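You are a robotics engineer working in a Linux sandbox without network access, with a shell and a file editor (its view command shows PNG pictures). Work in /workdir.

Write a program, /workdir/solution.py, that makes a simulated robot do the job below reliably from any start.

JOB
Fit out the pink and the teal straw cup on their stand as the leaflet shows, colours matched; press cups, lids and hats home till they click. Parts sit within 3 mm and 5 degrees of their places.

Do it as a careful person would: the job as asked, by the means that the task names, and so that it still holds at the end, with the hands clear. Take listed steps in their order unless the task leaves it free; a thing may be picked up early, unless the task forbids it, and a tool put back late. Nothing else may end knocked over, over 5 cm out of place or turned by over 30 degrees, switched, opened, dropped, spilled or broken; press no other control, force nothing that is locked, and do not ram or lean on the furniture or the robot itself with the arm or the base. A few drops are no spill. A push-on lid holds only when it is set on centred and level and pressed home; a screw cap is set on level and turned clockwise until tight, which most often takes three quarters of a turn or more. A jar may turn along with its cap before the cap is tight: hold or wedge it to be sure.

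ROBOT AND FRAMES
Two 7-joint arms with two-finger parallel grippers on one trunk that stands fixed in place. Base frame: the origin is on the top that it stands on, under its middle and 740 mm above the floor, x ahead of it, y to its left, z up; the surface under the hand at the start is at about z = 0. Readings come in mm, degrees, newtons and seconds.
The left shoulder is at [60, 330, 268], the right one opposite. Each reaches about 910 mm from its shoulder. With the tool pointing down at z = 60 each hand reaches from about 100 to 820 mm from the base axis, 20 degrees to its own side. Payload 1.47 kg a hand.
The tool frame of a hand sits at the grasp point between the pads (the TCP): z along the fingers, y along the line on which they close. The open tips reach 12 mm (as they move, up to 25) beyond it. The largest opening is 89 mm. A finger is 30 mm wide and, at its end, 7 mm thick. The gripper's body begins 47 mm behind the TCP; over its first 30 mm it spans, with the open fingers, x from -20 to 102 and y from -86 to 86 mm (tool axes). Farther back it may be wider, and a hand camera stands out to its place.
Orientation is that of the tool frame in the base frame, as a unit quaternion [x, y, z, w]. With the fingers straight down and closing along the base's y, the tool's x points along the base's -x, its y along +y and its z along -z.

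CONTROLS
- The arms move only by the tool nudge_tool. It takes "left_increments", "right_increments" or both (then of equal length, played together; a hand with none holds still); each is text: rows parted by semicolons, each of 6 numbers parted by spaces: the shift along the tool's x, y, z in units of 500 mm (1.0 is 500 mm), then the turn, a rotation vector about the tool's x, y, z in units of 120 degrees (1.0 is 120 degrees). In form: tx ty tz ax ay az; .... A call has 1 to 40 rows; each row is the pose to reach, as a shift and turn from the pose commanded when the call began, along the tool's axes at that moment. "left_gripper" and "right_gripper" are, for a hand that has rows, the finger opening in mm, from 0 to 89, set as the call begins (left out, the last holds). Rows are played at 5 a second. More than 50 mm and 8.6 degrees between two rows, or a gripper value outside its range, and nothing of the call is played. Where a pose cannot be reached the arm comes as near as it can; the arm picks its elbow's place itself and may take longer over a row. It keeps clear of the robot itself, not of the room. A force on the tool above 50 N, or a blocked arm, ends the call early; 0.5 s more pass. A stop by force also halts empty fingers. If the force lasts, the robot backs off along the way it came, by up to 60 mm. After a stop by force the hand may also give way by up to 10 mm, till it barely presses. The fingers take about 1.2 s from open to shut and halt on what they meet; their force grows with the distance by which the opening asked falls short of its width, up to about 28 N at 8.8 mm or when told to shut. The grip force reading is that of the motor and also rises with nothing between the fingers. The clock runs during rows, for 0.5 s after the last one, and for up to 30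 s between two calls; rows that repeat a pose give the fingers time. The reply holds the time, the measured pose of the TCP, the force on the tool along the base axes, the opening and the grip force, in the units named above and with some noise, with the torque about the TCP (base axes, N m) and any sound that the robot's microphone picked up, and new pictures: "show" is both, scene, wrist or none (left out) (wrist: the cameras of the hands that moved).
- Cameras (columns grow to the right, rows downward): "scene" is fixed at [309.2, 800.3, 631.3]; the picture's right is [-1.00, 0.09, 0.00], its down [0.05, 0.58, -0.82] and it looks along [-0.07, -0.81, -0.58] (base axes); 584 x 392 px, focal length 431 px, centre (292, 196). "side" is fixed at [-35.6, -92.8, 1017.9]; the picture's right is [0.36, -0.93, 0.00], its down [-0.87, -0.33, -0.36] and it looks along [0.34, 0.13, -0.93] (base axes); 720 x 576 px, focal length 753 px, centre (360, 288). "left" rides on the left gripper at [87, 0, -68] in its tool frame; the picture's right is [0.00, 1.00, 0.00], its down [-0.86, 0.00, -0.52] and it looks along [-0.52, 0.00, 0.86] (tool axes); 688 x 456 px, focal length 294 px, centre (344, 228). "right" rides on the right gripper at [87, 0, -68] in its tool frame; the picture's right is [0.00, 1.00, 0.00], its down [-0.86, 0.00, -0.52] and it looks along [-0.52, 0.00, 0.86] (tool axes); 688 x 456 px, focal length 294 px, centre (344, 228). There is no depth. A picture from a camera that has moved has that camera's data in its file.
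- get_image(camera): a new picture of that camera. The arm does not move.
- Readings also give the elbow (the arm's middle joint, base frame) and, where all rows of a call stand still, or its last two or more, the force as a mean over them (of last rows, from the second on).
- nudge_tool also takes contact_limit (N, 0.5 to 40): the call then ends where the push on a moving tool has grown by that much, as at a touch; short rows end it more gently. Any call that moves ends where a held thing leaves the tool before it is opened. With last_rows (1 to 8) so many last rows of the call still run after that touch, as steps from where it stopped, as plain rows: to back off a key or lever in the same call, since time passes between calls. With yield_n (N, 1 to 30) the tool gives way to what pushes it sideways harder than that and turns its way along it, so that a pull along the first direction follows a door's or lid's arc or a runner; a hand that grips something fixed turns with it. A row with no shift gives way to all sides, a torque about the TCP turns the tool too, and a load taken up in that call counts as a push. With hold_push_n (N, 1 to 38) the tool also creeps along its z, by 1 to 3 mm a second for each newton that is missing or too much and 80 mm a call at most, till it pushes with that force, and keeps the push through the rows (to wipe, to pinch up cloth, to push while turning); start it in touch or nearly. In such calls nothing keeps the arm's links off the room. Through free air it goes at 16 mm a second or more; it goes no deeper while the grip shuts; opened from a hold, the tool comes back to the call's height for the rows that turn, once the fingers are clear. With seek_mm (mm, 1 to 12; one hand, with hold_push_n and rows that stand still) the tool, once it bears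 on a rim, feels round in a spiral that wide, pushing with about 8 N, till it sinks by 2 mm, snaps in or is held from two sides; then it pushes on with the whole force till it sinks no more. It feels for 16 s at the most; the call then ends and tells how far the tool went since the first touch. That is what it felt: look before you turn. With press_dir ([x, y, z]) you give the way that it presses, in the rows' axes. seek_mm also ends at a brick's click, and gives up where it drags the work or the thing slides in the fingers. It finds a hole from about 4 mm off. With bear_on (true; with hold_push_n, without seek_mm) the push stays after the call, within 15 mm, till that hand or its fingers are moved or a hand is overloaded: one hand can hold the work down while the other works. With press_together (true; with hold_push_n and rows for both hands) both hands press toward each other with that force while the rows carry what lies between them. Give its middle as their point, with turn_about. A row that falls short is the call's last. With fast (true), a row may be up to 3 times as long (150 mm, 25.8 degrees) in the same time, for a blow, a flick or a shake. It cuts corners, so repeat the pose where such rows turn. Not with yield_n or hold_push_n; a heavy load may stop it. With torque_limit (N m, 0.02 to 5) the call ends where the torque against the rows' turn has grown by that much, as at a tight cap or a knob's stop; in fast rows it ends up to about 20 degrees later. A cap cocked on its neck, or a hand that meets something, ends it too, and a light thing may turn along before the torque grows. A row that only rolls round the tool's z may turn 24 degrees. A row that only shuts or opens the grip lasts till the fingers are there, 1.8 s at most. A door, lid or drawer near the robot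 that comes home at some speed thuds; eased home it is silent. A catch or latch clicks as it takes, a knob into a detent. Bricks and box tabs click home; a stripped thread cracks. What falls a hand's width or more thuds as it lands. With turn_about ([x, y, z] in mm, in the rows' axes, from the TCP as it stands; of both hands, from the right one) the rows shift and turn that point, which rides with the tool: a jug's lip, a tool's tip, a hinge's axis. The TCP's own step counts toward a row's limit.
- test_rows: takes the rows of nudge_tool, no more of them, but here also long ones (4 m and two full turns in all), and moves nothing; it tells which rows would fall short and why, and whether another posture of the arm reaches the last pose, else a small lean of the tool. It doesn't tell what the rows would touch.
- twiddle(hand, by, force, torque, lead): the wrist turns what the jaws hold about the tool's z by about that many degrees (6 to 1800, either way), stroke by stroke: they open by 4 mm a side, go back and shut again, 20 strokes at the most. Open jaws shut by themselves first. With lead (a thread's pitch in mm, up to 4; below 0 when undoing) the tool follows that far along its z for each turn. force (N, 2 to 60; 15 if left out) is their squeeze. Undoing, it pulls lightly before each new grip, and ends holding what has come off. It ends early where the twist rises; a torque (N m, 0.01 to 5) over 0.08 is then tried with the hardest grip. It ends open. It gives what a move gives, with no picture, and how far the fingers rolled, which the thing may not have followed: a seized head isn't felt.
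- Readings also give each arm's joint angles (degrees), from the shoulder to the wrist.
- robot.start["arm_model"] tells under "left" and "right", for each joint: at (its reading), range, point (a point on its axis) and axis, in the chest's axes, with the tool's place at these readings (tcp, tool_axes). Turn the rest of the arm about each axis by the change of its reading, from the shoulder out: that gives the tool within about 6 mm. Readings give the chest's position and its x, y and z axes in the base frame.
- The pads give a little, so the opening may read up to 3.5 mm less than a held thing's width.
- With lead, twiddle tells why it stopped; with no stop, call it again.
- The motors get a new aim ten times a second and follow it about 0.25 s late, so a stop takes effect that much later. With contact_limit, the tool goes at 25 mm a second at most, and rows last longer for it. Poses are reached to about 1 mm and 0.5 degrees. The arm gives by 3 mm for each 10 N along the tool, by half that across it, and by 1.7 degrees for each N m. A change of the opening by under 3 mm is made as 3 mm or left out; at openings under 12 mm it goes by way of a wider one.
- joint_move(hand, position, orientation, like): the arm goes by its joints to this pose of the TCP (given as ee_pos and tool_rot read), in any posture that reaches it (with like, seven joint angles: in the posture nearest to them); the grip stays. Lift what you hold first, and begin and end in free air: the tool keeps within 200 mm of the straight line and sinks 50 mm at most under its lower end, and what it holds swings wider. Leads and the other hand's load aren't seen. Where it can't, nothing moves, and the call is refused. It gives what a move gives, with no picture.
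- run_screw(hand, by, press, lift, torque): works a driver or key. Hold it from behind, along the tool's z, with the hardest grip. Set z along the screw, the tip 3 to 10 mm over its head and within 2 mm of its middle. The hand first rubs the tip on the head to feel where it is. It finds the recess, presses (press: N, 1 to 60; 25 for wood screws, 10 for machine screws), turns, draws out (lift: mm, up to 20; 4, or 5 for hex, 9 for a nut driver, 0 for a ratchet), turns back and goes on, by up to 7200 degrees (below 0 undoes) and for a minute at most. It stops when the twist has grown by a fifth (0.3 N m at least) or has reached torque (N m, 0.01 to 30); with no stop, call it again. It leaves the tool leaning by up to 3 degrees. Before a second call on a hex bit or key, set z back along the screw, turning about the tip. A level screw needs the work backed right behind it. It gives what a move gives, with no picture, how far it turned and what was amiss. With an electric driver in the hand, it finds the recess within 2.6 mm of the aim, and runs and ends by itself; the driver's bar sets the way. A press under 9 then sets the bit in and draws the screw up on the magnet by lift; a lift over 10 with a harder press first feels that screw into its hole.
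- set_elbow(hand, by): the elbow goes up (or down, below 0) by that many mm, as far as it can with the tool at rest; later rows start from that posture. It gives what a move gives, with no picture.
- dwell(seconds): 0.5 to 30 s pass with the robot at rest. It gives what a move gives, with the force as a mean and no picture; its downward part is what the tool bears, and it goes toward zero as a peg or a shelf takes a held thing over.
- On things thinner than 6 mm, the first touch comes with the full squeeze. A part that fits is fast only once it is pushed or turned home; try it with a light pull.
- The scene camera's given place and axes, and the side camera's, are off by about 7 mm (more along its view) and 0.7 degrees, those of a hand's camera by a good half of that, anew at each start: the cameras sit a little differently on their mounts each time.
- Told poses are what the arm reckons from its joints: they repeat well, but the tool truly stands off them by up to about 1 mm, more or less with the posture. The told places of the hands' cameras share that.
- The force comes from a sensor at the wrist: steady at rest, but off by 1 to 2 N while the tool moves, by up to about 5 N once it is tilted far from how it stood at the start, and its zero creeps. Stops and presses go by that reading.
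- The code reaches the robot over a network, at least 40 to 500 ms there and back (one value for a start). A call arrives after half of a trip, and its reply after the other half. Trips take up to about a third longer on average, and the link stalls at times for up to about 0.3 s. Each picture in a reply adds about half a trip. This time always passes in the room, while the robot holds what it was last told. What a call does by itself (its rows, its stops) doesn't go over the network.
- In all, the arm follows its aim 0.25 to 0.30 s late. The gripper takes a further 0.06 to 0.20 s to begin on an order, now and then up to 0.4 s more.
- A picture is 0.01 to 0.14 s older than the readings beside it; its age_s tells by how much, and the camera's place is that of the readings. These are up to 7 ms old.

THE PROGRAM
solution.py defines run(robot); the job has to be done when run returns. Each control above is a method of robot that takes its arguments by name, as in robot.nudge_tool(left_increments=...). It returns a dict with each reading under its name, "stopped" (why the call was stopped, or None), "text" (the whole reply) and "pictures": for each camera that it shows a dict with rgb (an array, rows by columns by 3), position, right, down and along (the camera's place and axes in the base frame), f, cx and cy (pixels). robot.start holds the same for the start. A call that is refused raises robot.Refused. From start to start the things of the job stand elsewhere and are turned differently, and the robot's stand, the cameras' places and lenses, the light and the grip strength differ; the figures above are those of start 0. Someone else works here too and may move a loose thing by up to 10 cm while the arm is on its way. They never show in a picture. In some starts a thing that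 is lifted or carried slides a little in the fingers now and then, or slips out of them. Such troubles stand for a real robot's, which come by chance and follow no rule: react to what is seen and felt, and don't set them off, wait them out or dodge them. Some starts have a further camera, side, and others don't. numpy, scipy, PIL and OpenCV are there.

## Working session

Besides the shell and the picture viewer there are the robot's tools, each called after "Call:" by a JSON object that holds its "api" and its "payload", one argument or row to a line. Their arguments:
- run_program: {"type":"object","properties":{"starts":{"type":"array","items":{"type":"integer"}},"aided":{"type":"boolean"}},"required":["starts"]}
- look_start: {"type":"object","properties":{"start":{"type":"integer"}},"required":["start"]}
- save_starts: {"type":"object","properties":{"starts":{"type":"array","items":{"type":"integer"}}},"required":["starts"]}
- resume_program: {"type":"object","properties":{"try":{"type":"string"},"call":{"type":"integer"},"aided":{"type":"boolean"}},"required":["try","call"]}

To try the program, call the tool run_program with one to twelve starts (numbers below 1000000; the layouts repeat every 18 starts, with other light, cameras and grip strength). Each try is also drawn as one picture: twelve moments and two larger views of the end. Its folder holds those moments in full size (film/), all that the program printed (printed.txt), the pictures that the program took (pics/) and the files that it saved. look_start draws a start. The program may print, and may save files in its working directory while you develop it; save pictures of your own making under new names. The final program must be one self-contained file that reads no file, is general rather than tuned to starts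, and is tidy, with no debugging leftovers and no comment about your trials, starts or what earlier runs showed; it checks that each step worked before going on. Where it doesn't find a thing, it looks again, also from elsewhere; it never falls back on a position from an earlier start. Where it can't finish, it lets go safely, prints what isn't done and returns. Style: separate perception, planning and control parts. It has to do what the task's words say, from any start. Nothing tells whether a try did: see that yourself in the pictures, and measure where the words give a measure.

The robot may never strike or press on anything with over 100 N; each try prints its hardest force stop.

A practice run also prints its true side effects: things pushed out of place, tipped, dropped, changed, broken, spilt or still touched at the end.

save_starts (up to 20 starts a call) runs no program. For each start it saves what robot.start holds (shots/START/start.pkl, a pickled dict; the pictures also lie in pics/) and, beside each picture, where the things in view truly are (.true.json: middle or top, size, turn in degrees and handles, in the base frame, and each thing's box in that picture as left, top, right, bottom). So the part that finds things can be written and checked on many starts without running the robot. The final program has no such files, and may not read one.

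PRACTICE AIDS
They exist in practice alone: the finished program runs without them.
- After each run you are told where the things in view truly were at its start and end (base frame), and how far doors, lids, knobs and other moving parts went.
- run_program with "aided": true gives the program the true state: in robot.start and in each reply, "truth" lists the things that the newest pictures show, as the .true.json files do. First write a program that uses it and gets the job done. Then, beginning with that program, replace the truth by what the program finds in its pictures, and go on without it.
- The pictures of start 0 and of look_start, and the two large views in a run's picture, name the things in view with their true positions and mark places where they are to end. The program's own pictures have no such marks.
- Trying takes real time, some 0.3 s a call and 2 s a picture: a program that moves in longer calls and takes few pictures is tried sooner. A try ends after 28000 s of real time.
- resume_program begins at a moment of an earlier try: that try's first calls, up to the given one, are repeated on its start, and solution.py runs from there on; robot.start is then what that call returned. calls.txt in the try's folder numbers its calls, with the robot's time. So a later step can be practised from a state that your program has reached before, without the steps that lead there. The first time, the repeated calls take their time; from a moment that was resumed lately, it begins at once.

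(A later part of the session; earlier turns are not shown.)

```bash
cd /workdir; cat build.sh; cat src/00_head.py src/10_geometry.py src/20_parts.py
```

```text
#!/bin/bash
# build.sh -> dev build (sol.py = solution.py, with logging); build.sh final -> solution.py without #DEV lines
cd /workdir
if [ "$1" = final ]; then cat src/*.py | grep -v '#DEV' > solution.py; cp solution.py final.py
else cat src/*.py devlog.py > sol.py; cat sol.py "$@" > solution.py; fi
"""Fits out the pink and the teal straw cup on their stand.

Sections: geometry, models, perception, planning, control, the job.
Lengths are in mm, forces in N, angles in radians unless a name says degrees.
A pose is a 4 x 4 matrix in the base frame.
"""
from copy import copy
from dataclasses import dataclass, field, replace
from functools import lru_cache
from itertools import cycle, islice, product

import cv2
import numpy as np
from scipy import ndimage
from scipy.sparse import csgraph
from scipy.spatial import cKDTree
from scipy.spatial.transform import Rotation


# =====================================================================================
# Geometry
# =====================================================================================

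X, Y, Z = np.eye(3)


def unit(vectors):
    vectors = np.asarray(vectors, float)
    return vectors / np.maximum(np.linalg.norm(vectors, axis=-1, keepdims=True), 1e-12)


def pose_of(rotation=np.eye(3), position=(0, 0, 0)):
    rotation, position = np.asarray(rotation, float), np.asarray(position, float)
    pose = np.zeros(np.broadcast_shapes(rotation.shape[:-2], position.shape[:-1]) + (4, 4))
    pose[..., :3, :3], pose[..., :3, 3], pose[..., 3, 3] = rotation, position, 1
    return pose


def shift(x=0.0, y=0.0, z=0.0):
    return pose_of(position=(x, y, z))


def turn(axis, degrees):
    """The pose or poses that turn about an axis through the origin."""
    vectors = np.multiply.outer(np.radians(degrees), unit(axis))
    return pose_of(Rotation.from_rotvec(vectors).as_matrix())


def inverse(pose):
    back = np.swapaxes(pose[..., :3, :3], -1, -2)
    return pose_of(back, -(back @ pose[..., :3, 3:])[..., 0])


def apply(pose, points):
    """Points (n x 3) carried by a pose, or by each of several poses."""
    return np.asarray(points) @ np.swapaxes(pose[..., :3, :3], -1, -2) + pose[..., None, :3, 3]


def moved(pose, offset):
    """The pose shifted along the base axes."""
    return pose_of(pose[..., :3, :3], pose[..., :3, 3] + offset)


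def twisted(pose, twist):
    """The pose shifted and turned about its own origin, both along the base axes."""
    spin = Rotation.from_rotvec(twist[3:]) * Rotation.from_matrix(pose[:3, :3])
    return pose_of(spin.as_matrix(), pose[:3, 3] + twist[:3])


def twist_between(start, end):
    spin = end[..., :3, :3] @ np.swapaxes(start[..., :3, :3], -1, -2)
    return np.concatenate([end[..., :3, 3] - start[..., :3, 3],
                           Rotation.from_matrix(spin).as_rotvec()], axis=-1)


def line_between(start, end, step, step_degrees=8.0):
    """Evenly spaced poses after start, up to and including end."""
    twist = twist_between(start, end)
    count = int(max(1, np.ceil(np.linalg.norm(twist[:3]) / step),
                    np.ceil(np.degrees(np.linalg.norm(twist[3:])) / step_degrees)))
    return np.array([twisted(start, twist * k / count) for k in range(1, count + 1)])


def nearest_on(path, pose):
    """The pose on a path, straight from pose to pose, that lies nearest to the given one."""
    poses = np.vstack([line_between(start, end, 0.1) for start, end in zip(path, path[1:])])
    return poses[np.linalg.norm(poses[:, :3, 3] - pose[:3, 3], axis=1).argmin()]


def degrees_between(first, second):
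    return np.degrees(np.arccos(np.clip(np.sum(unit(first) * unit(second), axis=-1), -1, 1)))


def aligned(pose, axis, pivot=(0, 0, 0)):
    """The pose turned about a point of its own, the shortest way, till its z lies along axis."""
    spin = unit(np.cross(pose[:3, 2], axis)) * np.radians(degrees_between(pose[:3, 2], axis))
    return twisted(pose @ shift(*pivot), np.r_[0, 0, 0, spin]) @ inverse(shift(*pivot))


def level_y(pose):
    """The pose turned about its z till its y is level; an upright one then heads along x."""
    axis = pose[:3, 2]
    level = np.cross(Z, axis) if abs(axis[2]) < 0.998 else np.cross(axis, X)
    return pose_of(np.array([np.cross(unit(level), axis), unit(level), axis]).T, pose[:3, 3])


def heading(pose):
    """The direction of a pose's x axis seen from above, in degrees."""
    return np.degrees(np.arctan2(pose[1, 0], pose[0, 0]))


def wrapped(degrees, period=360.0):
    return (degrees + period / 2) % period - period / 2


class Outline:
    """Distance to a line of corners in a plane; below zero inside a closed one."""

    def __init__(self, corners, closed=True):
        corners = np.asarray(corners, float)
        self.cell = max(0.25, np.ptp(corners, axis=0).min() / 150)
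        self.low, self.high = corners.min(0) - 8, corners.max(0) + 8
        axes = [np.arange(a, b + 2 * self.cell, self.cell) for a, b in zip(self.low, self.high)]
        grid = np.stack(np.meshgrid(*axes, indexing='ij'), -1)
        self.table = np.full(grid.shape[:2], np.inf)
        inside = np.zeros(grid.shape[:2], bool)
        ends = np.roll(corners, -1, 0) if closed else corners[1:]
        for a, b in zip(corners, ends):
            along = np.clip((grid - a) @ (b - a) / ((b - a) @ (b - a)), 0, 1)
            gap = np.linalg.norm(grid - a - along[..., None] * (b - a), axis=-1)
            self.table = np.minimum(self.table, gap)
            if closed and a[1] != b[1]:
                crossing = a[0] + (grid[..., 1] - a[1]) * (b[0] - a[0]) / (b[1] - a[1])
                spanned = (a[1] > grid[..., 1]) != (b[1] > grid[..., 1])
                inside ^= spanned & (grid[..., 0] < crossing)
        self.table[inside] *= -1

    def distance(self, u, v):
        near_u = np.clip(u, self.low[0], self.high[0])
        near_v = np.clip(v, self.low[1], self.high[1])
        index = [(near_u - self.low[0]) / self.cell, (near_v - self.low[1]) / self.cell]
        return (ndimage.map_coordinates(self.table, index, order=1)
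                + np.hypot(u - near_u, v - near_v))


# Each solid gives distance(points) and a skin: a grid of vertices, whose rows are closed
# loops, with the material of each band between two rows.

class Lathe:
    """A solid of revolution about z, from (radius, height, material of the next band)."""

    def __init__(self, profile, centre=(0, 0, 0), sides=48):
        section = np.array([corner[:2] for corner in profile], float)
        self.centre = np.array(centre, float)
        self.outline = Outline(section - [7, 0] * (section[:, :1] == 0))
        section = np.vstack([section, section[:1]])
        angles = np.linspace(0, 2 * np.pi, sides, endpoint=False)
        self.skin = self.centre + np.stack([np.outer(section[:, 0], np.cos(angles)),
                                            np.outer(section[:, 0], np.sin(angles)),
                                            np.outer(section[:, 1], np.ones(sides))], -1)
        self.materials = [corner[2] for corner in profile]

    def distance(self, points):
        x, y, z = (points - self.centre).T
        return self.outline.distance(np.hypot(x, y), z)


class Prism:
    """An anticlockwise polygon drawn out along z."""

    def __init__(self, corners, bottom, top, material):
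        self.outline, self.bottom, self.top = Outline(corners), bottom, top
        corners = np.asarray(corners, float)
        middle = corners.mean(0) + 1e-3 * (corners - corners.mean(0))
        rows = [(middle, bottom), (corners, bottom), (corners, top), (middle, top)]
        self.skin = np.array([np.c_[loop, np.full(len(loop), z)] for loop, z in rows])
        self.materials = [material] * 3

    def distance(self, points):
        side = self.outline.distance(points[:, 0], points[:, 1])
        end = np.maximum(self.bottom - points[:, 2], points[:, 2] - self.top)
        return (np.hypot(np.maximum(side, 0), np.maximum(end, 0))
                + np.minimum(np.maximum(side, end), 0))


class Rod:
    """A round rod along a line of (x, z) corners in the plane y = 0."""

    def __init__(self, corners, radius, material, sides=24):
        self.outline, self.radius = Outline(corners, closed=False), radius
        spine = np.insert(np.asarray(corners, float), 1, 0, axis=1)
        across = np.cross(Y, unit(np.gradient(spine, axis=0)))
        angles = np.linspace(0, 2 * np.pi, sides, endpoint=False)[:, None]
        self.skin = spine[:, None] + radius * (across[:, None] * np.cos(angles)
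                                               + Y * np.sin(angles))
        self.materials = [material] * (len(spine) - 1)

    def distance(self, points):
        in_plane = self.outline.distance(points[:, 0], points[:, 2])
        return np.hypot(in_plane, points[:, 1]) - self.radius


def cylinder(radius, bottom, top, material, centre=(0, 0, 0)):
    corners = [(0, bottom), (radius, bottom), (radius, top), (0, top)]
    return Lathe([(*corner, material) for corner in corners], centre)


def tube(inner, outer, bottom, top, material, centre=(0, 0, 0), sides=48):
    corners = [(inner, bottom), (outer, bottom), (outer, top), (inner, top)]
    return Lathe([(*corner, material) for corner in corners], centre, sides)


def block(x_range, y_range, z_range, material):
    (x0, x1), (y0, y1) = x_range, y_range
    return Prism([(x0, y0), (x1, y0), (x1, y1), (x0, y1)], *z_range, material)


@dataclass
class Edges:
    """Sample points on the edges of a skin, with the two faces that meet at each."""
    point: np.ndarray
    tangent: np.ndarray
    normals: np.ndarray
    inward: np.ndarray
    materials: np.ndarray


def skin_edges(solid, spacing):
    skin, materials = solid.skin, solid.materials
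    following = np.roll(skin, -1, axis=1)
    centres = (skin[:-1] + skin[1:] + following[:-1] + following[1:]) / 4
    normals = np.cross(following[1:] - skin[:-1], skin[1:] - following[:-1])
    real = np.linalg.norm(normals, axis=-1) > 1e-6
    normals = unit(normals)
    if isinstance(solid, Prism):
        normals[0], normals[2] = -Z, Z
    bands, sides = real.shape
    closed = np.allclose(skin[0], skin[-1])
    found = []
    for band, side in product(range(bands), range(sides)):
        face = (band, side)
        neighbours = [((band, side - 1), skin[band + 1, side])]
        if band or closed:
            neighbours.append(((band - 1, side), following[band, side]))
        for other, end in neighbours:
            start = skin[band, side]
            alike = materials[band] == materials[other[0]]
            flat = abs(normals[face] @ normals[other]) > 0.99999
            if not (real[face] and real[other]) or (flat and alike):
                continue
            count = int(np.ceil(np.linalg.norm(end - start) / spacing))
            for share in (np.arange(count) + 0.5) / max(count, 1):
                point = start + share * (end - start)
                found.append((point, end - start, (normals[face], normals[other]),
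                              (centres[face] - point, centres[other] - point),
                              (materials[band], materials[other[0]])))
    return found


class Shape:
    """A rigid body made of solids."""

    def __init__(self, *solids, spacing=3.0):
        self.solids = solids
        vertices = np.vstack([solid.skin.reshape(-1, 3) for solid in solids])
        self.low, self.high = vertices.min(0), vertices.max(0)
        self.middle = (self.low + self.high) / 2
        self.corners = np.array(list(product(*zip(self.low, self.high))))
        self.reach = np.linalg.norm(vertices - self.middle, axis=1).max()
        columns = zip(*(edge for solid in solids for edge in skin_edges(solid, spacing)))
        self.edges = Edges(*map(np.array, columns))
        self.edges.tangent = unit(self.edges.tangent)

    def distance(self, points):
        return np.min([solid.distance(points) for solid in self.solids], axis=0)

    def surface(self, spacing, materials=None):
        """Points on the surface, about one to each cube of that size."""
        points = self.edges.point
        if materials is not None:
            points = points[np.isin(self.edges.materials, materials).all(1)]
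        return points[np.unique(np.floor(points / spacing), axis=0, return_index=True)[1]]


# =====================================================================================
# Models. A part's origin is the middle of its underside, its z axis points up when fitted.
# =====================================================================================

PAINT, WHITE, STEEL, GLITTER, WOOD, BLACK, PINK, TEAL, HOLLOW = range(9)
COLOUR_NAMES = {PINK: 'pink', TEAL: 'teal'}


def made_of(material, *corners):
    return [(*corner, material) for corner in corners]


def snowflake_outline():
    half_arm = [(9.1, 1.7), (13.05, 1.7), (16.35, 5.65), (17.7, 4.4), (15.4, 1.7), (20.9, 1.7)]
    arm = [(x, -y) for x, y in half_arm] + half_arm[::-1] + [(8.03, 4.64)]
    return np.vstack([apply(turn(Z, 60 * k), np.c_[arm, np.zeros(len(arm))])[:, :2]
                      for k in range(6)])


def handle(side):
    spine = [(28, 52), (45.3, 51.5), (51.7, 45), (52.2, 32), (51.8, 18.3), (43.2, 5), (41.5, 2.5)]
    return Rod([(side * x, z) for x, z in spine], 4.2, PAINT)


BOOT = Shape(Lathe(made_of(PAINT, (0, 0), (29, 0), (29.9, 25.8), (28.2, 25.8), (27.3, 5.0),
                           (0, 5.0))))
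CUP = Shape(Lathe(made_of(STEEL, (0, 0)) + made_of(GLITTER, (26.8, 0))
                  + made_of(STEEL, (26.8, 96.3), (23.9, 96.4), (23.9, 114.8))
                  + made_of(HOLLOW, (22.2, 114.8), (22.2, 9.6), (0, 9.6))))
HANDLES = Shape(tube(24.85, 28.95, 46.1, 57, PAINT), handle(1), handle(-1))
LID = Shape(Lathe(made_of(PAINT, (4.5, 0), (21.5, 0), (21.5, 7.6), (28.4, 7.6), (28.4, 16.2),
                          (26.8, 17.9), (6.2, 17.9), (4.5, 14))))
STRAW = Shape(Lathe(made_of(WHITE, (0, 0), (2.8, 0), (3.75, 5)) + made_of(PAINT, (3.75, 12))
                    + made_of(BLACK, (3.75, 165), (0, 165)), sides=24))
CHARM = Shape(Prism(snowflake_outline(), 0, 7.8, WHITE), spacing=1.5)
HAT = Shape(Lathe(made_of(WHITE, (4.9, 0), (9.55, 0), (9.55, 6.2))
                  + made_of(PAINT, (8.65, 6.2), (8.5, 10), (7.8, 14), (6.55, 17.3), (4.4, 20.1))
                  + made_of(WHITE, (1.9, 21.4), (3.15, 22.8), (3.5, 24.5), (2.9, 26.3),
                            (1.5, 27.5), (0, 27.9))
                  + made_of(PAINT, (0, 10), (4.3, 10)), sides=32), spacing=1.5)

STAND_TOP = 15.5
SEAT_OFFSETS = {PINK: -68.0, TEAL: 68.0}
STAND = Shape(block((-119.8, 119.8), (-54.8, 54.8), (0, STAND_TOP), WHITE),
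              *(tube(31.35, 34.85, STAND_TOP, 25, colour, (x, 0, 0))
                for colour, x in SEAT_OFFSETS.items()))
BOARD_TOP = 8.0


def parts_board(side):
    """A board with a post for the handles, a holder for the straw and a peg for the charm."""
    post = made_of(WOOD, (0, 8), (16, 8), (16, 54), (28, 54), (28, 58), (22.3, 58), (22.3, 63),
                   (0, 63))
    return Shape(block((-124.6, 124.6), (-124.6, 124.6), (0, BOARD_TOP), WOOD),
                 Lathe(post, (85, 50 * side, 0)), tube(4.6, 12, 8, 50, WOOD, (90, -90 * side, 0)),
                 cylinder(7, 8, 17, WOOD, (-90, 0, 0)))


BOARDS = {PINK: parts_board(1), TEAL: parts_board(-1)}

LEAFLET_LEAN = 62.0
LEAFLET = Shape(block((0, 300), (-210, 210), (-1, 0), WHITE), spacing=6.0)


@dataclass(frozen=True)
class Pinch:
    """A stretch of a part, along its z, that the pads can close on from these azimuths.
    It lies at x, and touches each pad along two lines if it has a spread."""
    width: float
    bottom: float
    top: float
    azimuths: tuple = tuple(range(0, 360, 15))
    x: float = 0.0
    cost: float = 0.0
    spread: float = 0.0


@dataclass(frozen=True)
class Purchase:
    """Where the finger tips go to press a part home: the height on the part, and the opening.
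    If they grip, that is the width which they close on."""
    height: float
    opening: float
    grips: bool


@dataclass(eq=False)
class Kind:
    """A kind of thing. rests are the tilts about x that it may lie at, each with the height
    of its lowest point; period is the turn about z after which it looks the same, 0 if any.
    A part goes onto its mate. Its seat is its height over the stand's top when it is fitted,
    entry how far it travels from the mouth of its fit to there. One that clicks has a purchase."""
    name: str
    shape: Shape
    rests: tuple
    period: float = 0.0
    pinches: tuple = ()
    mate: str = None
    seat: float = 0.0
    entry: float = 0.0
    purchase: Purchase = None


LOOSE = 4.0   # Between the table and the top of a board.
PARTS = (
    Kind('boot', BOOT, ((0, LOOSE), (90, LOOSE), (180, LOOSE)), 0, (Pinch(59.6, 12, 25.8),),
         'stand', seat=0.5, entry=9.0),
    Kind('cup', CUP, ((0, LOOSE), (90, LOOSE)), 0, (Pinch(53.6, 40, 96),),
         'boot', seat=5.4, entry=21.0, purchase=Purchase(98, 47.8, grips=True)),
    Kind('handles', HANDLES, ((0, 8), (58, LOOSE), (180, LOOSE)), 180,
         (Pinch(57.9, 46.1, 57, (0, 180)),
          Pinch(57.9, 46.1, 57, (-40, -25, 25, 40, 140, 155, 205, 220), cost=1.5),
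          *(Pinch(8.4, 19, 44, (-90, 0, 90, 180), x, cost=6) for x in (-52, 52))),
         'cup', seat=56.2, entry=18.0),
    Kind('lid', LID, ((0, LOOSE), (180, LOOSE)), 0, (Pinch(56.8, 7.6, 16.2),),
         'cup', seat=112.3, entry=7.6, purchase=Purchase(17.9, 30, grips=False)),
    Kind('straw', STRAW, ((0, 8), (90, LOOSE)), 0, (Pinch(8, 128, 165),),
         'lid', seat=15.0, entry=115.0),
    Kind('charm', CHARM, ((0, 17), (0, LOOSE)), 60,
         (Pinch(37.9, 0, 7.8, tuple(range(0, 360, 60)), spread=9),
          Pinch(41.8, 0, 7.8, tuple(range(30, 360, 60)), cost=5)),
         'straw', seat=130.2, entry=50.0),
    Kind('hat', HAT, ((0, LOOSE), (70, LOOSE), (106, LOOSE)), 0, (Pinch(19, 0, 6.2),),
         'straw', seat=169.7, entry=10.0, purchase=Purchase(-2, 19, grips=True)))
KINDS = {kind.name: kind for kind in (*PARTS, Kind('stand', STAND, ((0, 0),), 360),
                                      Kind('board', BOARDS[PINK], ((0, 0),), 90))}
```

```bash
cd /workdir; cat src/80_job.py
```

```text
# =====================================================================================
# The job
# =====================================================================================

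COLOURS = (PINK, TEAL)
WANTED = [('board', None)] * 2 + [(kind.name, None if kind.name == 'charm' else colour)
                                  for kind in PARTS for colour in COLOURS]
TOURS = (   # Which hand looks down from over which point.
    [('left', 380, 330), ('right', 290, -20), ('right', 400, -140), ('right', 280, -220),
     ('right', 380, -300), ('left', 280, 430), ('left', 290, 220), ('left', 400, 100)],
    [('right', 420, 30), ('right', 230, -110), ('right', 340, -200), ('right', 250, -340),
     ('right', 430, -350), ('left', 230, 90), ('left', 420, 220), ('left', 240, 330),
     ('left', 400, 470)])
ATTEMPTS = 8
PRESS_FORCES = (26, 33, 38)


class Unfinished(Exception):
    """The job cannot be carried on."""


class Job:
    def __init__(self, robot):
        self.robot, self.world = robot, World()
        left, right = Arm(robot, 'left'), Arm(robot, 'right')
        self.left, self.right = Worker(self.world, left, right), Worker(self.world, right, left)
        self.workers = {'left': self.left, 'right': self.right}
        self.stand, self.stacks = None, {}
        self.tours = cycle(TOURS)

    def helper_of(self, worker):
        return self.right if worker is self.left else self.left

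    def holder(self):
        return next((each for each in self.workers.values() if each.arm.load is not None), None)

    def loose(self):
        """The parts that are neither fitted nor held."""
        fitted = [thing for stack in self.stacks.values() for thing in stack.values()]
        return [thing for kind in PARTS for thing in self.world.named(kind.name)
                if thing not in fitted and thing.grip is None]

    # Finding things

    def tour(self, near=None):
        """Pictures from above: of the whole table, or of the part of it near a point."""
        stops = next(self.tours)
        if near is not None:
            nearest = sorted(stops, key=lambda stop: np.hypot(*(near[:2] - stop[1:])))[:5]
            stops = [stop for stop in stops if stop in nearest]
        views, holder = [], self.holder()
        for side, x, y in stops:
            worker = self.helper_of(holder) if holder else self.workers[side]
            try:
                worker.open_up()
                if self.stand is not None or abs(worker.other.pose[1, 3] - y) < 260:
                    self.helper_of(worker).park()
                views.append(worker.look_down(x, y))
            except NoWay:
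                continue
        return views

    def survey(self):
        """Finds the room, the lenses, the stand and the parts."""
        world, links = self.world, self.right.arm.link_spheres()
        world.right_wall = min(world.right_wall, (links[:, 1] - links[:, 3]).min() - 5)
        views = [worker.arm.view(self.robot.start['pictures'][side], worker.other)
                 for side, worker in self.workers.items()]
        fingers = [calibrate_on_fingers(view) for view in views]
        for _ in TOURS:
            views += self.tour()
            leaflet = find_leaflet(views)
            world.things = [leaflet] if leaflet else []
            central = sorted(views, key=lambda view: abs(view.camera[1, 3]))
            self.stand = find_stand(central[:3], world.things)
            if self.stand is not None:
                break
        else:
            raise Unfinished('the stand was not found')
        calibrate([self.stand], views, fingers)
        world.things.append(self.stand)
        self.stacks = {colour: {'stand': self.stand} for colour in COLOURS}
        found = self.search(views)
        calibrate([self.stand] + found, views, fingers)
        for thing in found + self.search(views):
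            steady(thing)
        for _ in TOURS:
            if self.missing():
                self.review()
        world.right_wall = min([world.right_wall]
                               + [board.pose[1, 3] - 300 for board in world.named('board')])
        world.safe_height = 125.0

    def missing(self):
        wanted = list(WANTED)
        for thing in self.world.things:
            for want in ((thing.name, thing.colour), (thing.name, None)):
                if want in wanted:
                    wanted.remove(want)
                    break
        return wanted

    def search(self, views):
        """Looks in the views for all that the world lacks; what it finds."""
        wanted = self.missing()
        found = find_parts(wanted, views, self.world.things)
        found = [seat_board(thing, found + self.loose()) if thing.name == 'board' else thing
                 for thing in found]
        self.world.things += found
        for thing in found:
            if thing.name == 'straw':
                seat_straw(thing, self.world.named('board'))
        note('search', wanted if len(wanted) < 5 else len(wanted), *(found if len(found) < 5 else [len(found)]))  #DEV
        return found

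    def review(self, near=None):
        """Looks the table over and finds again what is no longer where it was."""
        views, things = self.tour(near), self.world.things
        if still_there(self.stand, views, things) is False:
            self.follow_stand(views)
        for part in self.loose():
            if still_there(part, views, things) is False:
                things.remove(part)
        for thing in self.search(views):
            steady(thing)

    def follow_stand(self, views):
        carried_along = {thing for stack in self.stacks.values() for thing in stack.values()}
        found = find_stand(views, [each for each in self.world.things if each not in carried_along])
        if found is not None:
            still_there(found, views, [])
            motion = found.pose @ inverse(self.stand.pose)
            for thing in carried_along:
                thing.pose = motion @ thing.pose

    def part_for(self, kind, colour):
        """The loose part for a step; of two alike, the one on that colour's side."""
        for _ in range(2 * len(TOURS)):
            parts = [part for part in self.loose()
                     if part.name == kind.name and part.colour in (colour, None)]
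            if parts:
                return min(parts, key=lambda part: part.pose[1, 3] * (1 if colour == PINK else -1))
            self.review()
        raise Unfinished(f'the {kind.name} was not found')

    # Taking a part

    def plan_take(self, part, kind, colour, shunned):
        """Which arm takes the part and how, and where it goes first if not to its place."""
        if not kind.period:
            part.pose = level_y(part.pose)
        nearer = self.left if part.middle[1] > 20 else self.right
        goals = turns_of(kind, place_of(kind, colour, self.stacks[colour]))
        for direct, worker in product((True, False), (nearer, self.helper_of(nearer))):
            if worker is not nearer and abs(part.middle[1]) > 260:
                continue
            self.helper_of(worker).park()
            for each in [goals] if direct else resting_places(self.world, part, worker.arm.side):
                try:
                    planner = GraspPlanner(worker.planner, part, each, kind.entry * direct)
                    return worker, planner.best(shunned), direct
                except NoWay:
                    continue
        raise NoWay(f'no way to take the {kind.name}')

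    def take(self, kind, colour, shunned):
        """Takes the part for a step; whether it is held so that it can be fitted."""
        part = self.part_for(kind, colour)
        worker, grasp, direct = self.plan_take(part, kind, colour, shunned)
        note_grasp(part, grasp, direct)  #DEV
        planned = part.pose
        shunned.append(grasp)
        worker.travel([grasp.way])
        views = [worker.look()]
        self.check_round(part, views)
        worker.descend(grasp.way, grasp.opening)
        worker.arm.set_fingers(grasp.opening)
        views.append(worker.look())
        verdicts = {still_there(part, each, self.world.things) for each in (views[1:], views)}
        if False in verdicts or True not in verdicts:
            self.review(part.middle)
            raise Mishap(f'the {part.name} is not seen where it was')
        steady(part)
        change = twist_between(planned @ grasp.hold, part.pose @ grasp.hold)
        if np.linalg.norm(change[:3]) > 5 or np.linalg.norm(change[3:]) > np.radians(8):
            shunned.pop()
            raise Mishap(f'the {part.name} has moved')
        worker.seize(part, grasp)
        return direct

    def check_round(self, part, views):
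        """Makes sure that the things near a part are still where the plan has them."""
        for thing in [self.stand] + self.loose():
            if (np.linalg.norm(thing.middle - part.middle) < 220
                    and still_there(thing, views, self.world.things, 0.17) is False):
                self.review(thing.middle)
                raise Mishap(f'the {thing.name} is not where it was')

    def put_down(self, worker):
        """Puts the held part down where it can be taken again."""
        part = worker.arm.load
        self.helper_of(worker).park()
        worker.rise()
        follow_slide(part, worker.arm.pose, worker.pinch, [worker.look()], self.world.things)
        ways = (way for goals in resting_places(self.world, part, worker.arm.side)
                for way in GraspPlanner(worker.planner, part, goals, 0).deliveries(
                    worker.pinch, inverse(part.grip), -1.0))
        way = worker.travel(ways)
        worker.descend(way)
        worker.check_load()
        worker.arm.feel(moved(way.tool, -Z * (HOVER + 6)), TOUCH, 3)
        worker.let_go()

    # Fitting it

    def deliver(self, worker, kind, colour, feel_round):
        """Brings the held part to its place, fits it and lets go."""
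        arm, part, stack = worker.arm, worker.arm.load, self.stacks[colour]
        helper = self.helper_of(worker)
        helper.park()
        goals = turns_of(kind, place_of(kind, colour, stack))
        way = worker.travel(GraspPlanner(worker.planner, part, goals, kind.entry).deliveries(
            worker.pinch, inverse(part.grip), -1.0))
        worker.check_load()
        view, grip = worker.look(), part.grip
        follow_slide(part, arm.pose, worker.pinch, [view], self.world.things)
        if still_there(replace(self.stand), [view], [each for each in self.world.things
                                                     if each is not self.stand], 0.17) is False:
            self.review(self.stand.middle)
            raise Mishap('the stand is not where it was')
        slid = (way.tool @ grip - way.tool @ part.grip)[2, 3]
        worker.descend(replace(way, tool=moved(way.tool, Z * max(slid, 0))))
        watchers = [worker] + self.post_watch(helper, worker, kind, colour)
        arm.clicked = False
        for last_try in (False, True):
            goal = self.line_up(watchers, kind, colour)
            if worker.insert(kind, goal, last_try):
                break
        else:
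            raise Mishap(f'the {kind.name} does not go in')
        if kind.name == 'hat' and arm.clicked:
            goal = self.stand_up_straw(worker, stack)
        worker.let_go()
        part.pose = goal
        self.check_fitted(part, colour, [each.look() for each in watchers], arm.clicked)
        stack[kind.name] = part
        square_up(stack)
        return arm.clicked

    def stand_up_straw(self, worker, stack):
        """Sets a straw upright in its lid by the hat, which is fast on it; the hat's place."""
        stack['straw'].pose = place_of(KINDS['straw'], None, stack)
        goal = nearest_turn(KINDS['hat'], place_of(KINDS['hat'], None, stack), worker.arm.load.pose)
        worker.carry_to(goal)
        return goal

    def post_watch(self, helper, worker, kind, colour):
        """Sends the free hand to look at the fit from the side; a list of it, if it gets there."""
        stack = self.stacks[colour]
        mouth = apply(place_of(kind, colour, stack), [Z * (kind.entry + 5)])[0]
        worker.arm.stroke = (-kind.entry - HOVER, 0, 50, 100)
        try:
            helper.open_up()
            helper.go(helper.planner.sidelong(mouth, (worker.arm.pose @ CAMERA_MOUNT)[:3, 3],
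                                              tuple(stack.values())))
            return [helper]
        except NoWay:
            return []
        finally:
            worker.arm.stroke = (0,)

    def line_up(self, watchers, kind, colour):
        """Sees the held part and its mate together and brings it over its goal; that goal."""
        worker, stack = watchers[0], self.stacks[colour]
        arm, part = worker.arm, worker.arm.load
        for _ in range(3):
            views = [each.look() for each in watchers]
            worker.check_load()
            if not see_together(part, arm.pose, worker.pinch, stack, views, self.world.things):
                raise Mishap(f'the {kind.name} and its place are not as expected')
            goal = nearest_turn(kind, place_of(kind, colour, stack), part.pose)
            error = twist_between(part.pose, goal @ shift(z=kind.entry + HOVER))
            if np.linalg.norm(error[:2]) < 4 and np.linalg.norm(error[3:]) < np.radians(3):
                break
            arm.glide(worker.tool_for(goal, kind.entry + HOVER), 8)
        return goal

    def check_fitted(self, part, colour, views, clicked):
        """Raises a Mishap unless the views show the part at its place. One that has clicked
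        only has to be seen there."""
        kind, stack = KINDS[part.name], self.stacks[colour]
        follow_stack(stack, views, self.world.things)
        part.pose = place = nearest_turn(kind, place_of(kind, colour, stack), part.pose)
        mouth = shift(z=kind.entry if kind.name == 'straw' else 0)
        expected = belief(part, 1.5, 2, 0.8, 3 if kind.period else 0.1, pivot=mouth[:3, 3])
        found = fit_widely(expected, [shift(z=3), shift(z=6), *ring_of(2)], views, self.world.things)
        error = twist_between(place @ mouth, part.pose @ mouth)
        note('result', part, _true(part), 'off', _tw(place @ mouth, part.pose @ mouth), found)  #DEV
        if found.refutes(0.15 if clicked else 0.28):
            raise Mishap(f'the {kind.name} is not seen at its place')
        if not clicked and (np.linalg.norm(error[:2]) > 3 or error[2] > 4
                            or np.degrees(np.abs(error[3:]).max()) > 4):
            raise Mishap(f'the {kind.name} does not sit right')

    def press_home(self, part, force):
        """Presses a fitted part from above; whether it clicked."""
        nearest = min(self.workers.values(),
                      key=lambda each: np.linalg.norm((each.arm.pose[:3, 3] - part.middle)[:2]))
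        self.helper_of(nearest).park()
        nearest.arm.clicked = False
        nearest.press(part, force)
        return nearest.arm.clicked

    # The steps

    def step(self, kind, colour):
        """Fits one part, looking and trying again after a mishap."""
        stack, shunned, forces = self.stacks[colour], [], list(PRESS_FORCES)
        home, failed_deliveries, reason = not kind.purchase, 0, 'too many tries'
        for _ in range(ATTEMPTS):
            try:
                if kind.name not in stack:
                    if self.holder() is None:
                        failed_deliveries = 0 if self.take(kind, colour, shunned) else 2
                    if failed_deliveries >= 2:
                        self.put_down(self.holder())
                        continue
                    failed_deliveries += 1
                    home |= self.deliver(self.holder(), kind, colour, failed_deliveries > 1)
                while not home and forces:
                    home = self.press_home(stack[kind.name], forces.pop(0))
                if not home:
                    print(f'No click was heard from the {COLOUR_NAMES[colour]} {kind.name}.')
                return
            except (Mishap, NoWay) as trouble:
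                note('TROUBLE', repr(trouble))  #DEV
                reason = trouble
                self.recover()
        raise Unfinished(reason)

    def recover(self):
        """Takes note of a part that has left the fingers."""
        worker = self.holder()
        if worker is not None:
            worker.arm.wait()
            if not worker.holds():
                self.world.things.remove(worker.arm.load)
                worker.arm.load = None

    def clear_away(self):
        """Puts down what is held and takes the hands away from the work."""
        for worker in sorted(self.workers.values(), key=lambda each: each.arm.load is None):
            try:
                if worker.arm.load is not None:
                    self.put_down(worker)
                worker.park()
            except (Mishap, NoWay) as trouble:
                print(f'While clearing away: {trouble}.')

    def work(self):
        steps = list(product(PARTS, COLOURS))
        try:
            self.survey()
            while steps:
                self.step(*steps[0])
                steps.pop(0)
        except (Unfinished, Mishap, NoWay) as trouble:
            left = ', '.join(f'{COLOUR_NAMES[colour]} {kind.name}' for kind, colour in steps)
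            print(f'Stopped: {trouble}. Not done: {left}.')
        self.clear_away()


def run(robot):
    robot = Recorder(robot)  #DEV
    if guarded(Job(robot).work): return  #DEV
    Job(robot).work()
```

```bash
cd /workdir; cat src/60_control.py src/70_work.py
```

```text
# =====================================================================================
# Control
# =====================================================================================

class Mishap(Exception):
    """Something did not go as planned; the step is to be looked at and tried again."""


class Arm:
    """One arm with its hand and its camera. aim is the commanded pose, pose the measured."""

    def __init__(self, robot, side):
        self.robot, self.side = robot, side
        self.chain = Chain(robot.start['arm_model'][side], robot.start['chest position'], side)
        self.lens = Lens()
        self.load, self.clicked = None, False
        self.stroke = (0.0,)    # The shifts along z for which room is to be kept.
        self.read(robot.start)
        self.aim, self.opening = self.pose, self.width

    def read(self, reply):
        def value(name):
            return np.array(reply[f'{self.side}_{name}'], float)

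        self.pose = pose_of(Rotation.from_quat(value('tool_rot')).as_matrix(), value('ee_pos'))
        self.posture = np.radians(value('joint angles'))
        self.force, self.width = value('contact_force'), float(value('gripper_width'))
        self.reply = reply
        if 'commanded pose is now the measured one' in reply['text']:
            self.aim = self.pose
        self.clicked |= any(line.startswith('heard') and ('snap' in line or 'click' in line)
                            for line in reply['text'].splitlines())
        if self.load is not None:
            self.load.pose = self.pose @ self.load.grip
        return reply

    def link_spheres(self):
        centres = self.chain.sphere_centres(self.chain.links(self.posture))[0]
        return np.c_[centres, self.chain.spheres[:, 3]]

    def spheres(self):
        return np.vstack([self.link_spheres(), carried(self.pose, hand_spheres(self.width))])

    def room(self):
        """Spheres that the other arm has to keep clear of."""
        hand = COARSE_HAND
        if self.load is not None:
            hand = np.vstack([hand, (*apply(self.load.grip, [self.load.shape.middle])[0], 40)])
        links = self.link_spheres()
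        moving = np.vstack([links[self.chain.owners >= 5], carried(self.pose, hand)])
        return np.vstack([links] + [carried(shift(z=rise), moving) for rise in self.stroke])

    def rows(self, poses):
        """Tool poses, written as a nudge takes them."""
        steps = inverse(self.aim) @ np.array(poses)
        rows = np.c_[steps[:, :3, 3] / 500,
                     Rotation.from_matrix(steps[:, :3, :3]).as_rotvec(degrees=True) / 120]
        return {f'{self.side}_increments': ';'.join(
            ' '.join(f'{number:.6f}' for number in row) for row in rows)}

    def play(self, poses, opening=None, **options):
        """One nudge through the given tool poses."""
        if opening is not None:
            options[f'{self.side}_gripper'] = self.opening = float(opening)
        reply = self.robot.nudge_tool(**self.rows(poses), **options)
        path, self.aim = [self.aim, *poses], poses[-1]
        self.read(reply)
        if 'as far along as the tool got' in reply['text']:
            self.aim = nearest_on(path, self.pose)
        return reply

    def move(self, goal, step, **options):
        """A straight move; why it ended early, or None. Empty fingers that come away from
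        something which they touched go on."""
        for _ in range(12):
            poses = line_between(self.aim, goal, step)
            stopped = self.play(poses[:40], **options)['stopped']
            if stopped and 'left the tool' in stopped:
                if self.load is not None:
                    raise Mishap(f'the {self.load.name} slipped out of the fingers')
            elif stopped or len(poses) <= 40:
                return stopped
        raise Mishap(f'the {self.side} arm does not get on')

    def glide(self, goal, step=30.0, opening=None):
        """A straight move through free air."""
        stopped = self.move(goal, step, opening=opening)
        if stopped:
            raise Mishap(f'the {self.side} arm was stopped: {stopped}')

    def feel(self, goal, limit, step=5.0):
        """A slow straight move that ends at a touch; whether it did."""
        return bool(self.move(goal, step, contact_limit=limit))

    def swing(self, posture, halvings=2):
        """A joint move to a posture. One that is refused, as happens close to the robot's own
        body, is made in halves, and a short piece by rows along the same path."""
        tool = self.chain.tool(posture)[0]
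        try:
            reply = self.robot.joint_move(
                hand=self.side, position=tool[:3, 3].tolist(),
                orientation=Rotation.from_matrix(tool[:3, :3]).as_quat().tolist(),
                like=np.degrees(posture).tolist())
        except self.robot.Refused:
            if halvings:
                self.swing((self.posture + posture) / 2, halvings - 1)
                self.swing(posture, halvings - 1)
            else:
                self.trace(posture)
            return
        self.aim = tool
        if self.read(reply)['stopped']:
            raise Mishap(f'the {self.side} arm was stopped: {reply["stopped"]}')

    def trace(self, posture):
        """Leads the tool along the path of a joint move, if the arm can follow it."""
        stops = [self.aim, *self.chain.tool(np.linspace(self.posture, posture, 5)[1:])]
        poses = np.vstack([line_between(*ends, 20.0) for ends in zip(stops, stops[1:])])
        if len(poses) > 40 or 'short' in self.robot.test_rows(**self.rows(poses))['text']:
            raise NoWay(f'the {self.side} arm cannot get there')
        if self.play(poses)['stopped'] or np.abs(self.posture - posture).max() > np.radians(30):
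            raise NoWay(f'the {self.side} arm did not get there')

    def set_fingers(self, opening):
        self.play([self.aim] * 2, opening)

    def wait(self, seconds=0.5):
        return self.read(self.robot.dwell(seconds=seconds))

    def view(self, picture, other):
        screens = np.vstack([carried(self.pose, finger_spheres(self.width)), other.spheres()])
        return View(picture, self.lens, self.pose, screens)

    def look(self, other):
        """Lets the arms come to rest and takes a picture with this hand's camera."""
        other.read(self.wait())
        return self.view(self.robot.get_image(camera=self.side)['pictures'][self.side], other)


SURVEY_HEIGHT = 380.0
TOUCH = 4.0           # The force that counts as a touch.
GRIPPED_PUSH = 10.0   # What the pads can push with before a part slides through them.
GIVE = 0.7            # About how far arm and fingers give for each newton, at the most.


class Worker:
    """Moves one arm safely about the world, to look, to take parts and to fit them."""

    def __init__(self, world, arm, other):
        self.world, self.arm, self.other = world, arm, other
        self.planner = Planner(world, arm, other)
        self.parked, self.pinch = False, None

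    def look(self):
        view = self.arm.look(self.other)
        note_view(self, view)  #DEV
        return view

    def rise(self):
        arm = self.arm
        high = self.planner.above(arm.aim, laden_spheres(arm.opening, arm.load))
        if high[2, 3] > arm.aim[2, 3] + 2:
            arm.glide(high)

    def travel(self, ways):
        """To the upper end of the first of the ways to which there is a route; that way."""
        self.parked = False
        self.rise()
        for way in islice(ways, 5):
            try:
                for posture in self.planner.route(way.posture):
                    self.arm.swing(posture)
                return way
            except NoWay as trouble:  #DEV
                note('no way:', trouble)  #DEV
            except NoWay:
                continue
        raise NoWay(f'the {self.arm.side} arm finds no clear route')

    def descend(self, way, opening=None):
        if opening is not None or self.arm.aim[2, 3] > way.tool[2, 3] + 2:
            self.arm.glide(way.tool, opening=opening)

    def go(self, ways):
        self.descend(self.travel(ways))

    def look_down(self, x, y):
        self.go(self.planner.overhead((x, y, SURVEY_HEIGHT), (0.6 * x + 132, y, 0)))
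        return self.look()

    def park(self):
        if not self.parked:
            y = 380 if self.arm.side == 'left' else -330
            self.go(self.planner.overhead((330, y, SURVEY_HEIGHT + 20), (330, y, 0)))
            self.parked = True

    def open_up(self):
        """Opens an empty hand, up in free air."""
        if self.arm.load is None and self.arm.opening < FULL_OPENING - 3:
            self.rise()
            self.arm.set_fingers(FULL_OPENING)

    def seize(self, part, grasp):
        """From the stand-off: round the part, shut on it and lift it."""
        arm, tool = self.arm, part.pose @ grasp.hold
        stand_off = tool @ shift(z=-STAND_OFF)
        arm.glide(tool @ shift(z=5 - STAND_OFF))
        if arm.feel(tool, TOUCH + 1):
            short = np.linalg.norm(arm.pose[:3, 3] - tool[:3, 3])
            if short > 2.5:
                arm.glide(stand_off, 10)
                raise Mishap(f'the fingers met something {short:.0f} mm short of the {part.name}')
            arm.glide(arm.aim @ shift(z=-1))
        arm.wait()
        grip, self.pinch = inverse(arm.pose) @ part.pose, grasp.pinch
        arm.set_fingers(max(grasp.pinch.width - 10, 0))
        arm.wait()
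        if not self.holds():
            width = arm.width
            arm.set_fingers(grasp.opening)
            arm.glide(stand_off, 10)
            raise Mishap(f'the fingers shut to {width:.0f} mm on the {part.name}')
        arm.load, part.grip = part, grip
        if arm.feel(moved(arm.aim, Z * 50), 14):
            self.let_go()
            raise Mishap(f'the {part.name} does not come free')

    def holds(self):
        return -5.5 < self.arm.width - self.pinch.width < 2.5

    def check_load(self):
        if not self.holds():
            raise Mishap(f'the {self.arm.load.name} slipped out of the fingers')

    def height_over(self, goal):
        return (inverse(goal) @ self.arm.load.pose)[2, 3]

    def tool_for(self, goal, height):
        """The tool pose that has the load at this height over the goal."""
        return goal @ shift(z=height) @ inverse(self.arm.load.grip)

    def lower(self, goal, entry):
        """Lowers the load onto the goal till it touches; the height that is left."""
        self.arm.glide(self.tool_for(goal, entry + 5), 8)
        self.arm.wait()
        self.arm.feel(self.tool_for(goal, -6), TOUCH, 4)
        note('felt', round(self.height_over(goal), 1))  #DEV
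        return self.height_over(goal)

    def ease(self):
        """Takes the push off the tool without moving it."""
        self.arm.wait()
        self.arm.glide(moved(self.arm.aim, Z * (self.arm.pose - self.arm.aim)[2, 3]))

    def push(self, goal):
        """Pushes the load on as hard as the pads allow; the height that is left."""
        self.arm.feel(self.tool_for(goal, -GIVE * GRIPPED_PUSH), GRIPPED_PUSH, 2)
        self.ease()
        note('pushed', round(self.height_over(goal), 1), self.arm.clicked)  #DEV
        return self.height_over(goal)

    def insert(self, kind, goal, feel_round):
        """Brings the lined-up load into its fit; whether it went in. Where it stops on the
        rim, it is tried a little to each side if so asked, and else drawn back."""
        offsets = [(0, 0)]
        if feel_round:
            offsets += [radius * np.array([np.cos(angle), np.sin(angle)])
                        for radius in (1.1, 2.2) for angle in np.arange(6) * np.pi / 3 + radius]
        for offset in offsets:
            aside = goal @ shift(*offset)
            height = self.lower(aside, kind.entry)
            if height < kind.entry - 3 and (height > 3 or kind.purchase):
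                height = self.push(aside)
            if height < min(kind.entry / 2, 15):
                return True
            self.arm.glide(self.tool_for(aside, kind.entry + 5), 8)
        self.arm.glide(self.tool_for(goal, kind.entry + HOVER), 8)
        return False

    def carry_to(self, goal):
        """Lifts the load a little and sets it down gently at a goal close by."""
        self.arm.feel(self.tool_for(goal, 2), TOUCH, 2)
        self.arm.feel(self.tool_for(goal, 0), TOUCH, 2)

    def let_go(self):
        """Opens the fingers a little and draws them straight up."""
        arm = self.arm
        arm.set_fingers(self.pinch.width + RELEASE)
        arm.load.grip, arm.load = None, None
        arm.glide(moved(arm.aim, Z * 50), 12)

    def press(self, part, force):
        """Presses a fitted part down with the finger tips."""
        arm, purchase = self.arm, KINDS[part.name].purchase
        opening = purchase.opening + 14 * purchase.grips
        self.rise()
        arm.set_fingers(opening)
        seat = part.pose @ shift(z=purchase.height + tip_depth(purchase.opening))
        back = part.shape.high[2] - purchase.height + 27
        tools = seat @ turn(Z, np.arange(0, 360, 15)) @ turn(Y, 180) @ shift(z=-back)
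        self.go(self.planner.viewpoints(tools, np.zeros(len(tools))))
        clear = arm.aim
        touched = arm.feel(clear @ shift(z=back + 7 * (not purchase.grips)), TOUCH)
        height = (inverse(seat) @ arm.pose)[2, 3]
        note('touch', touched, round(height, 1))  #DEV
        if purchase.grips and height < 5:
            arm.set_fingers(purchase.opening - 10)
            touched = abs(arm.width - purchase.opening) < 4
        if touched and height < 5:
            arm.feel(arm.aim @ shift(z=GIVE * force), force, 2)
            note('pressed', round((inverse(seat) @ arm.pose)[2, 3], 1), arm.force, arm.width, arm.clicked)  #DEV
            self.ease()
        arm.set_fingers(opening)
        arm.glide(clear, 12)
```

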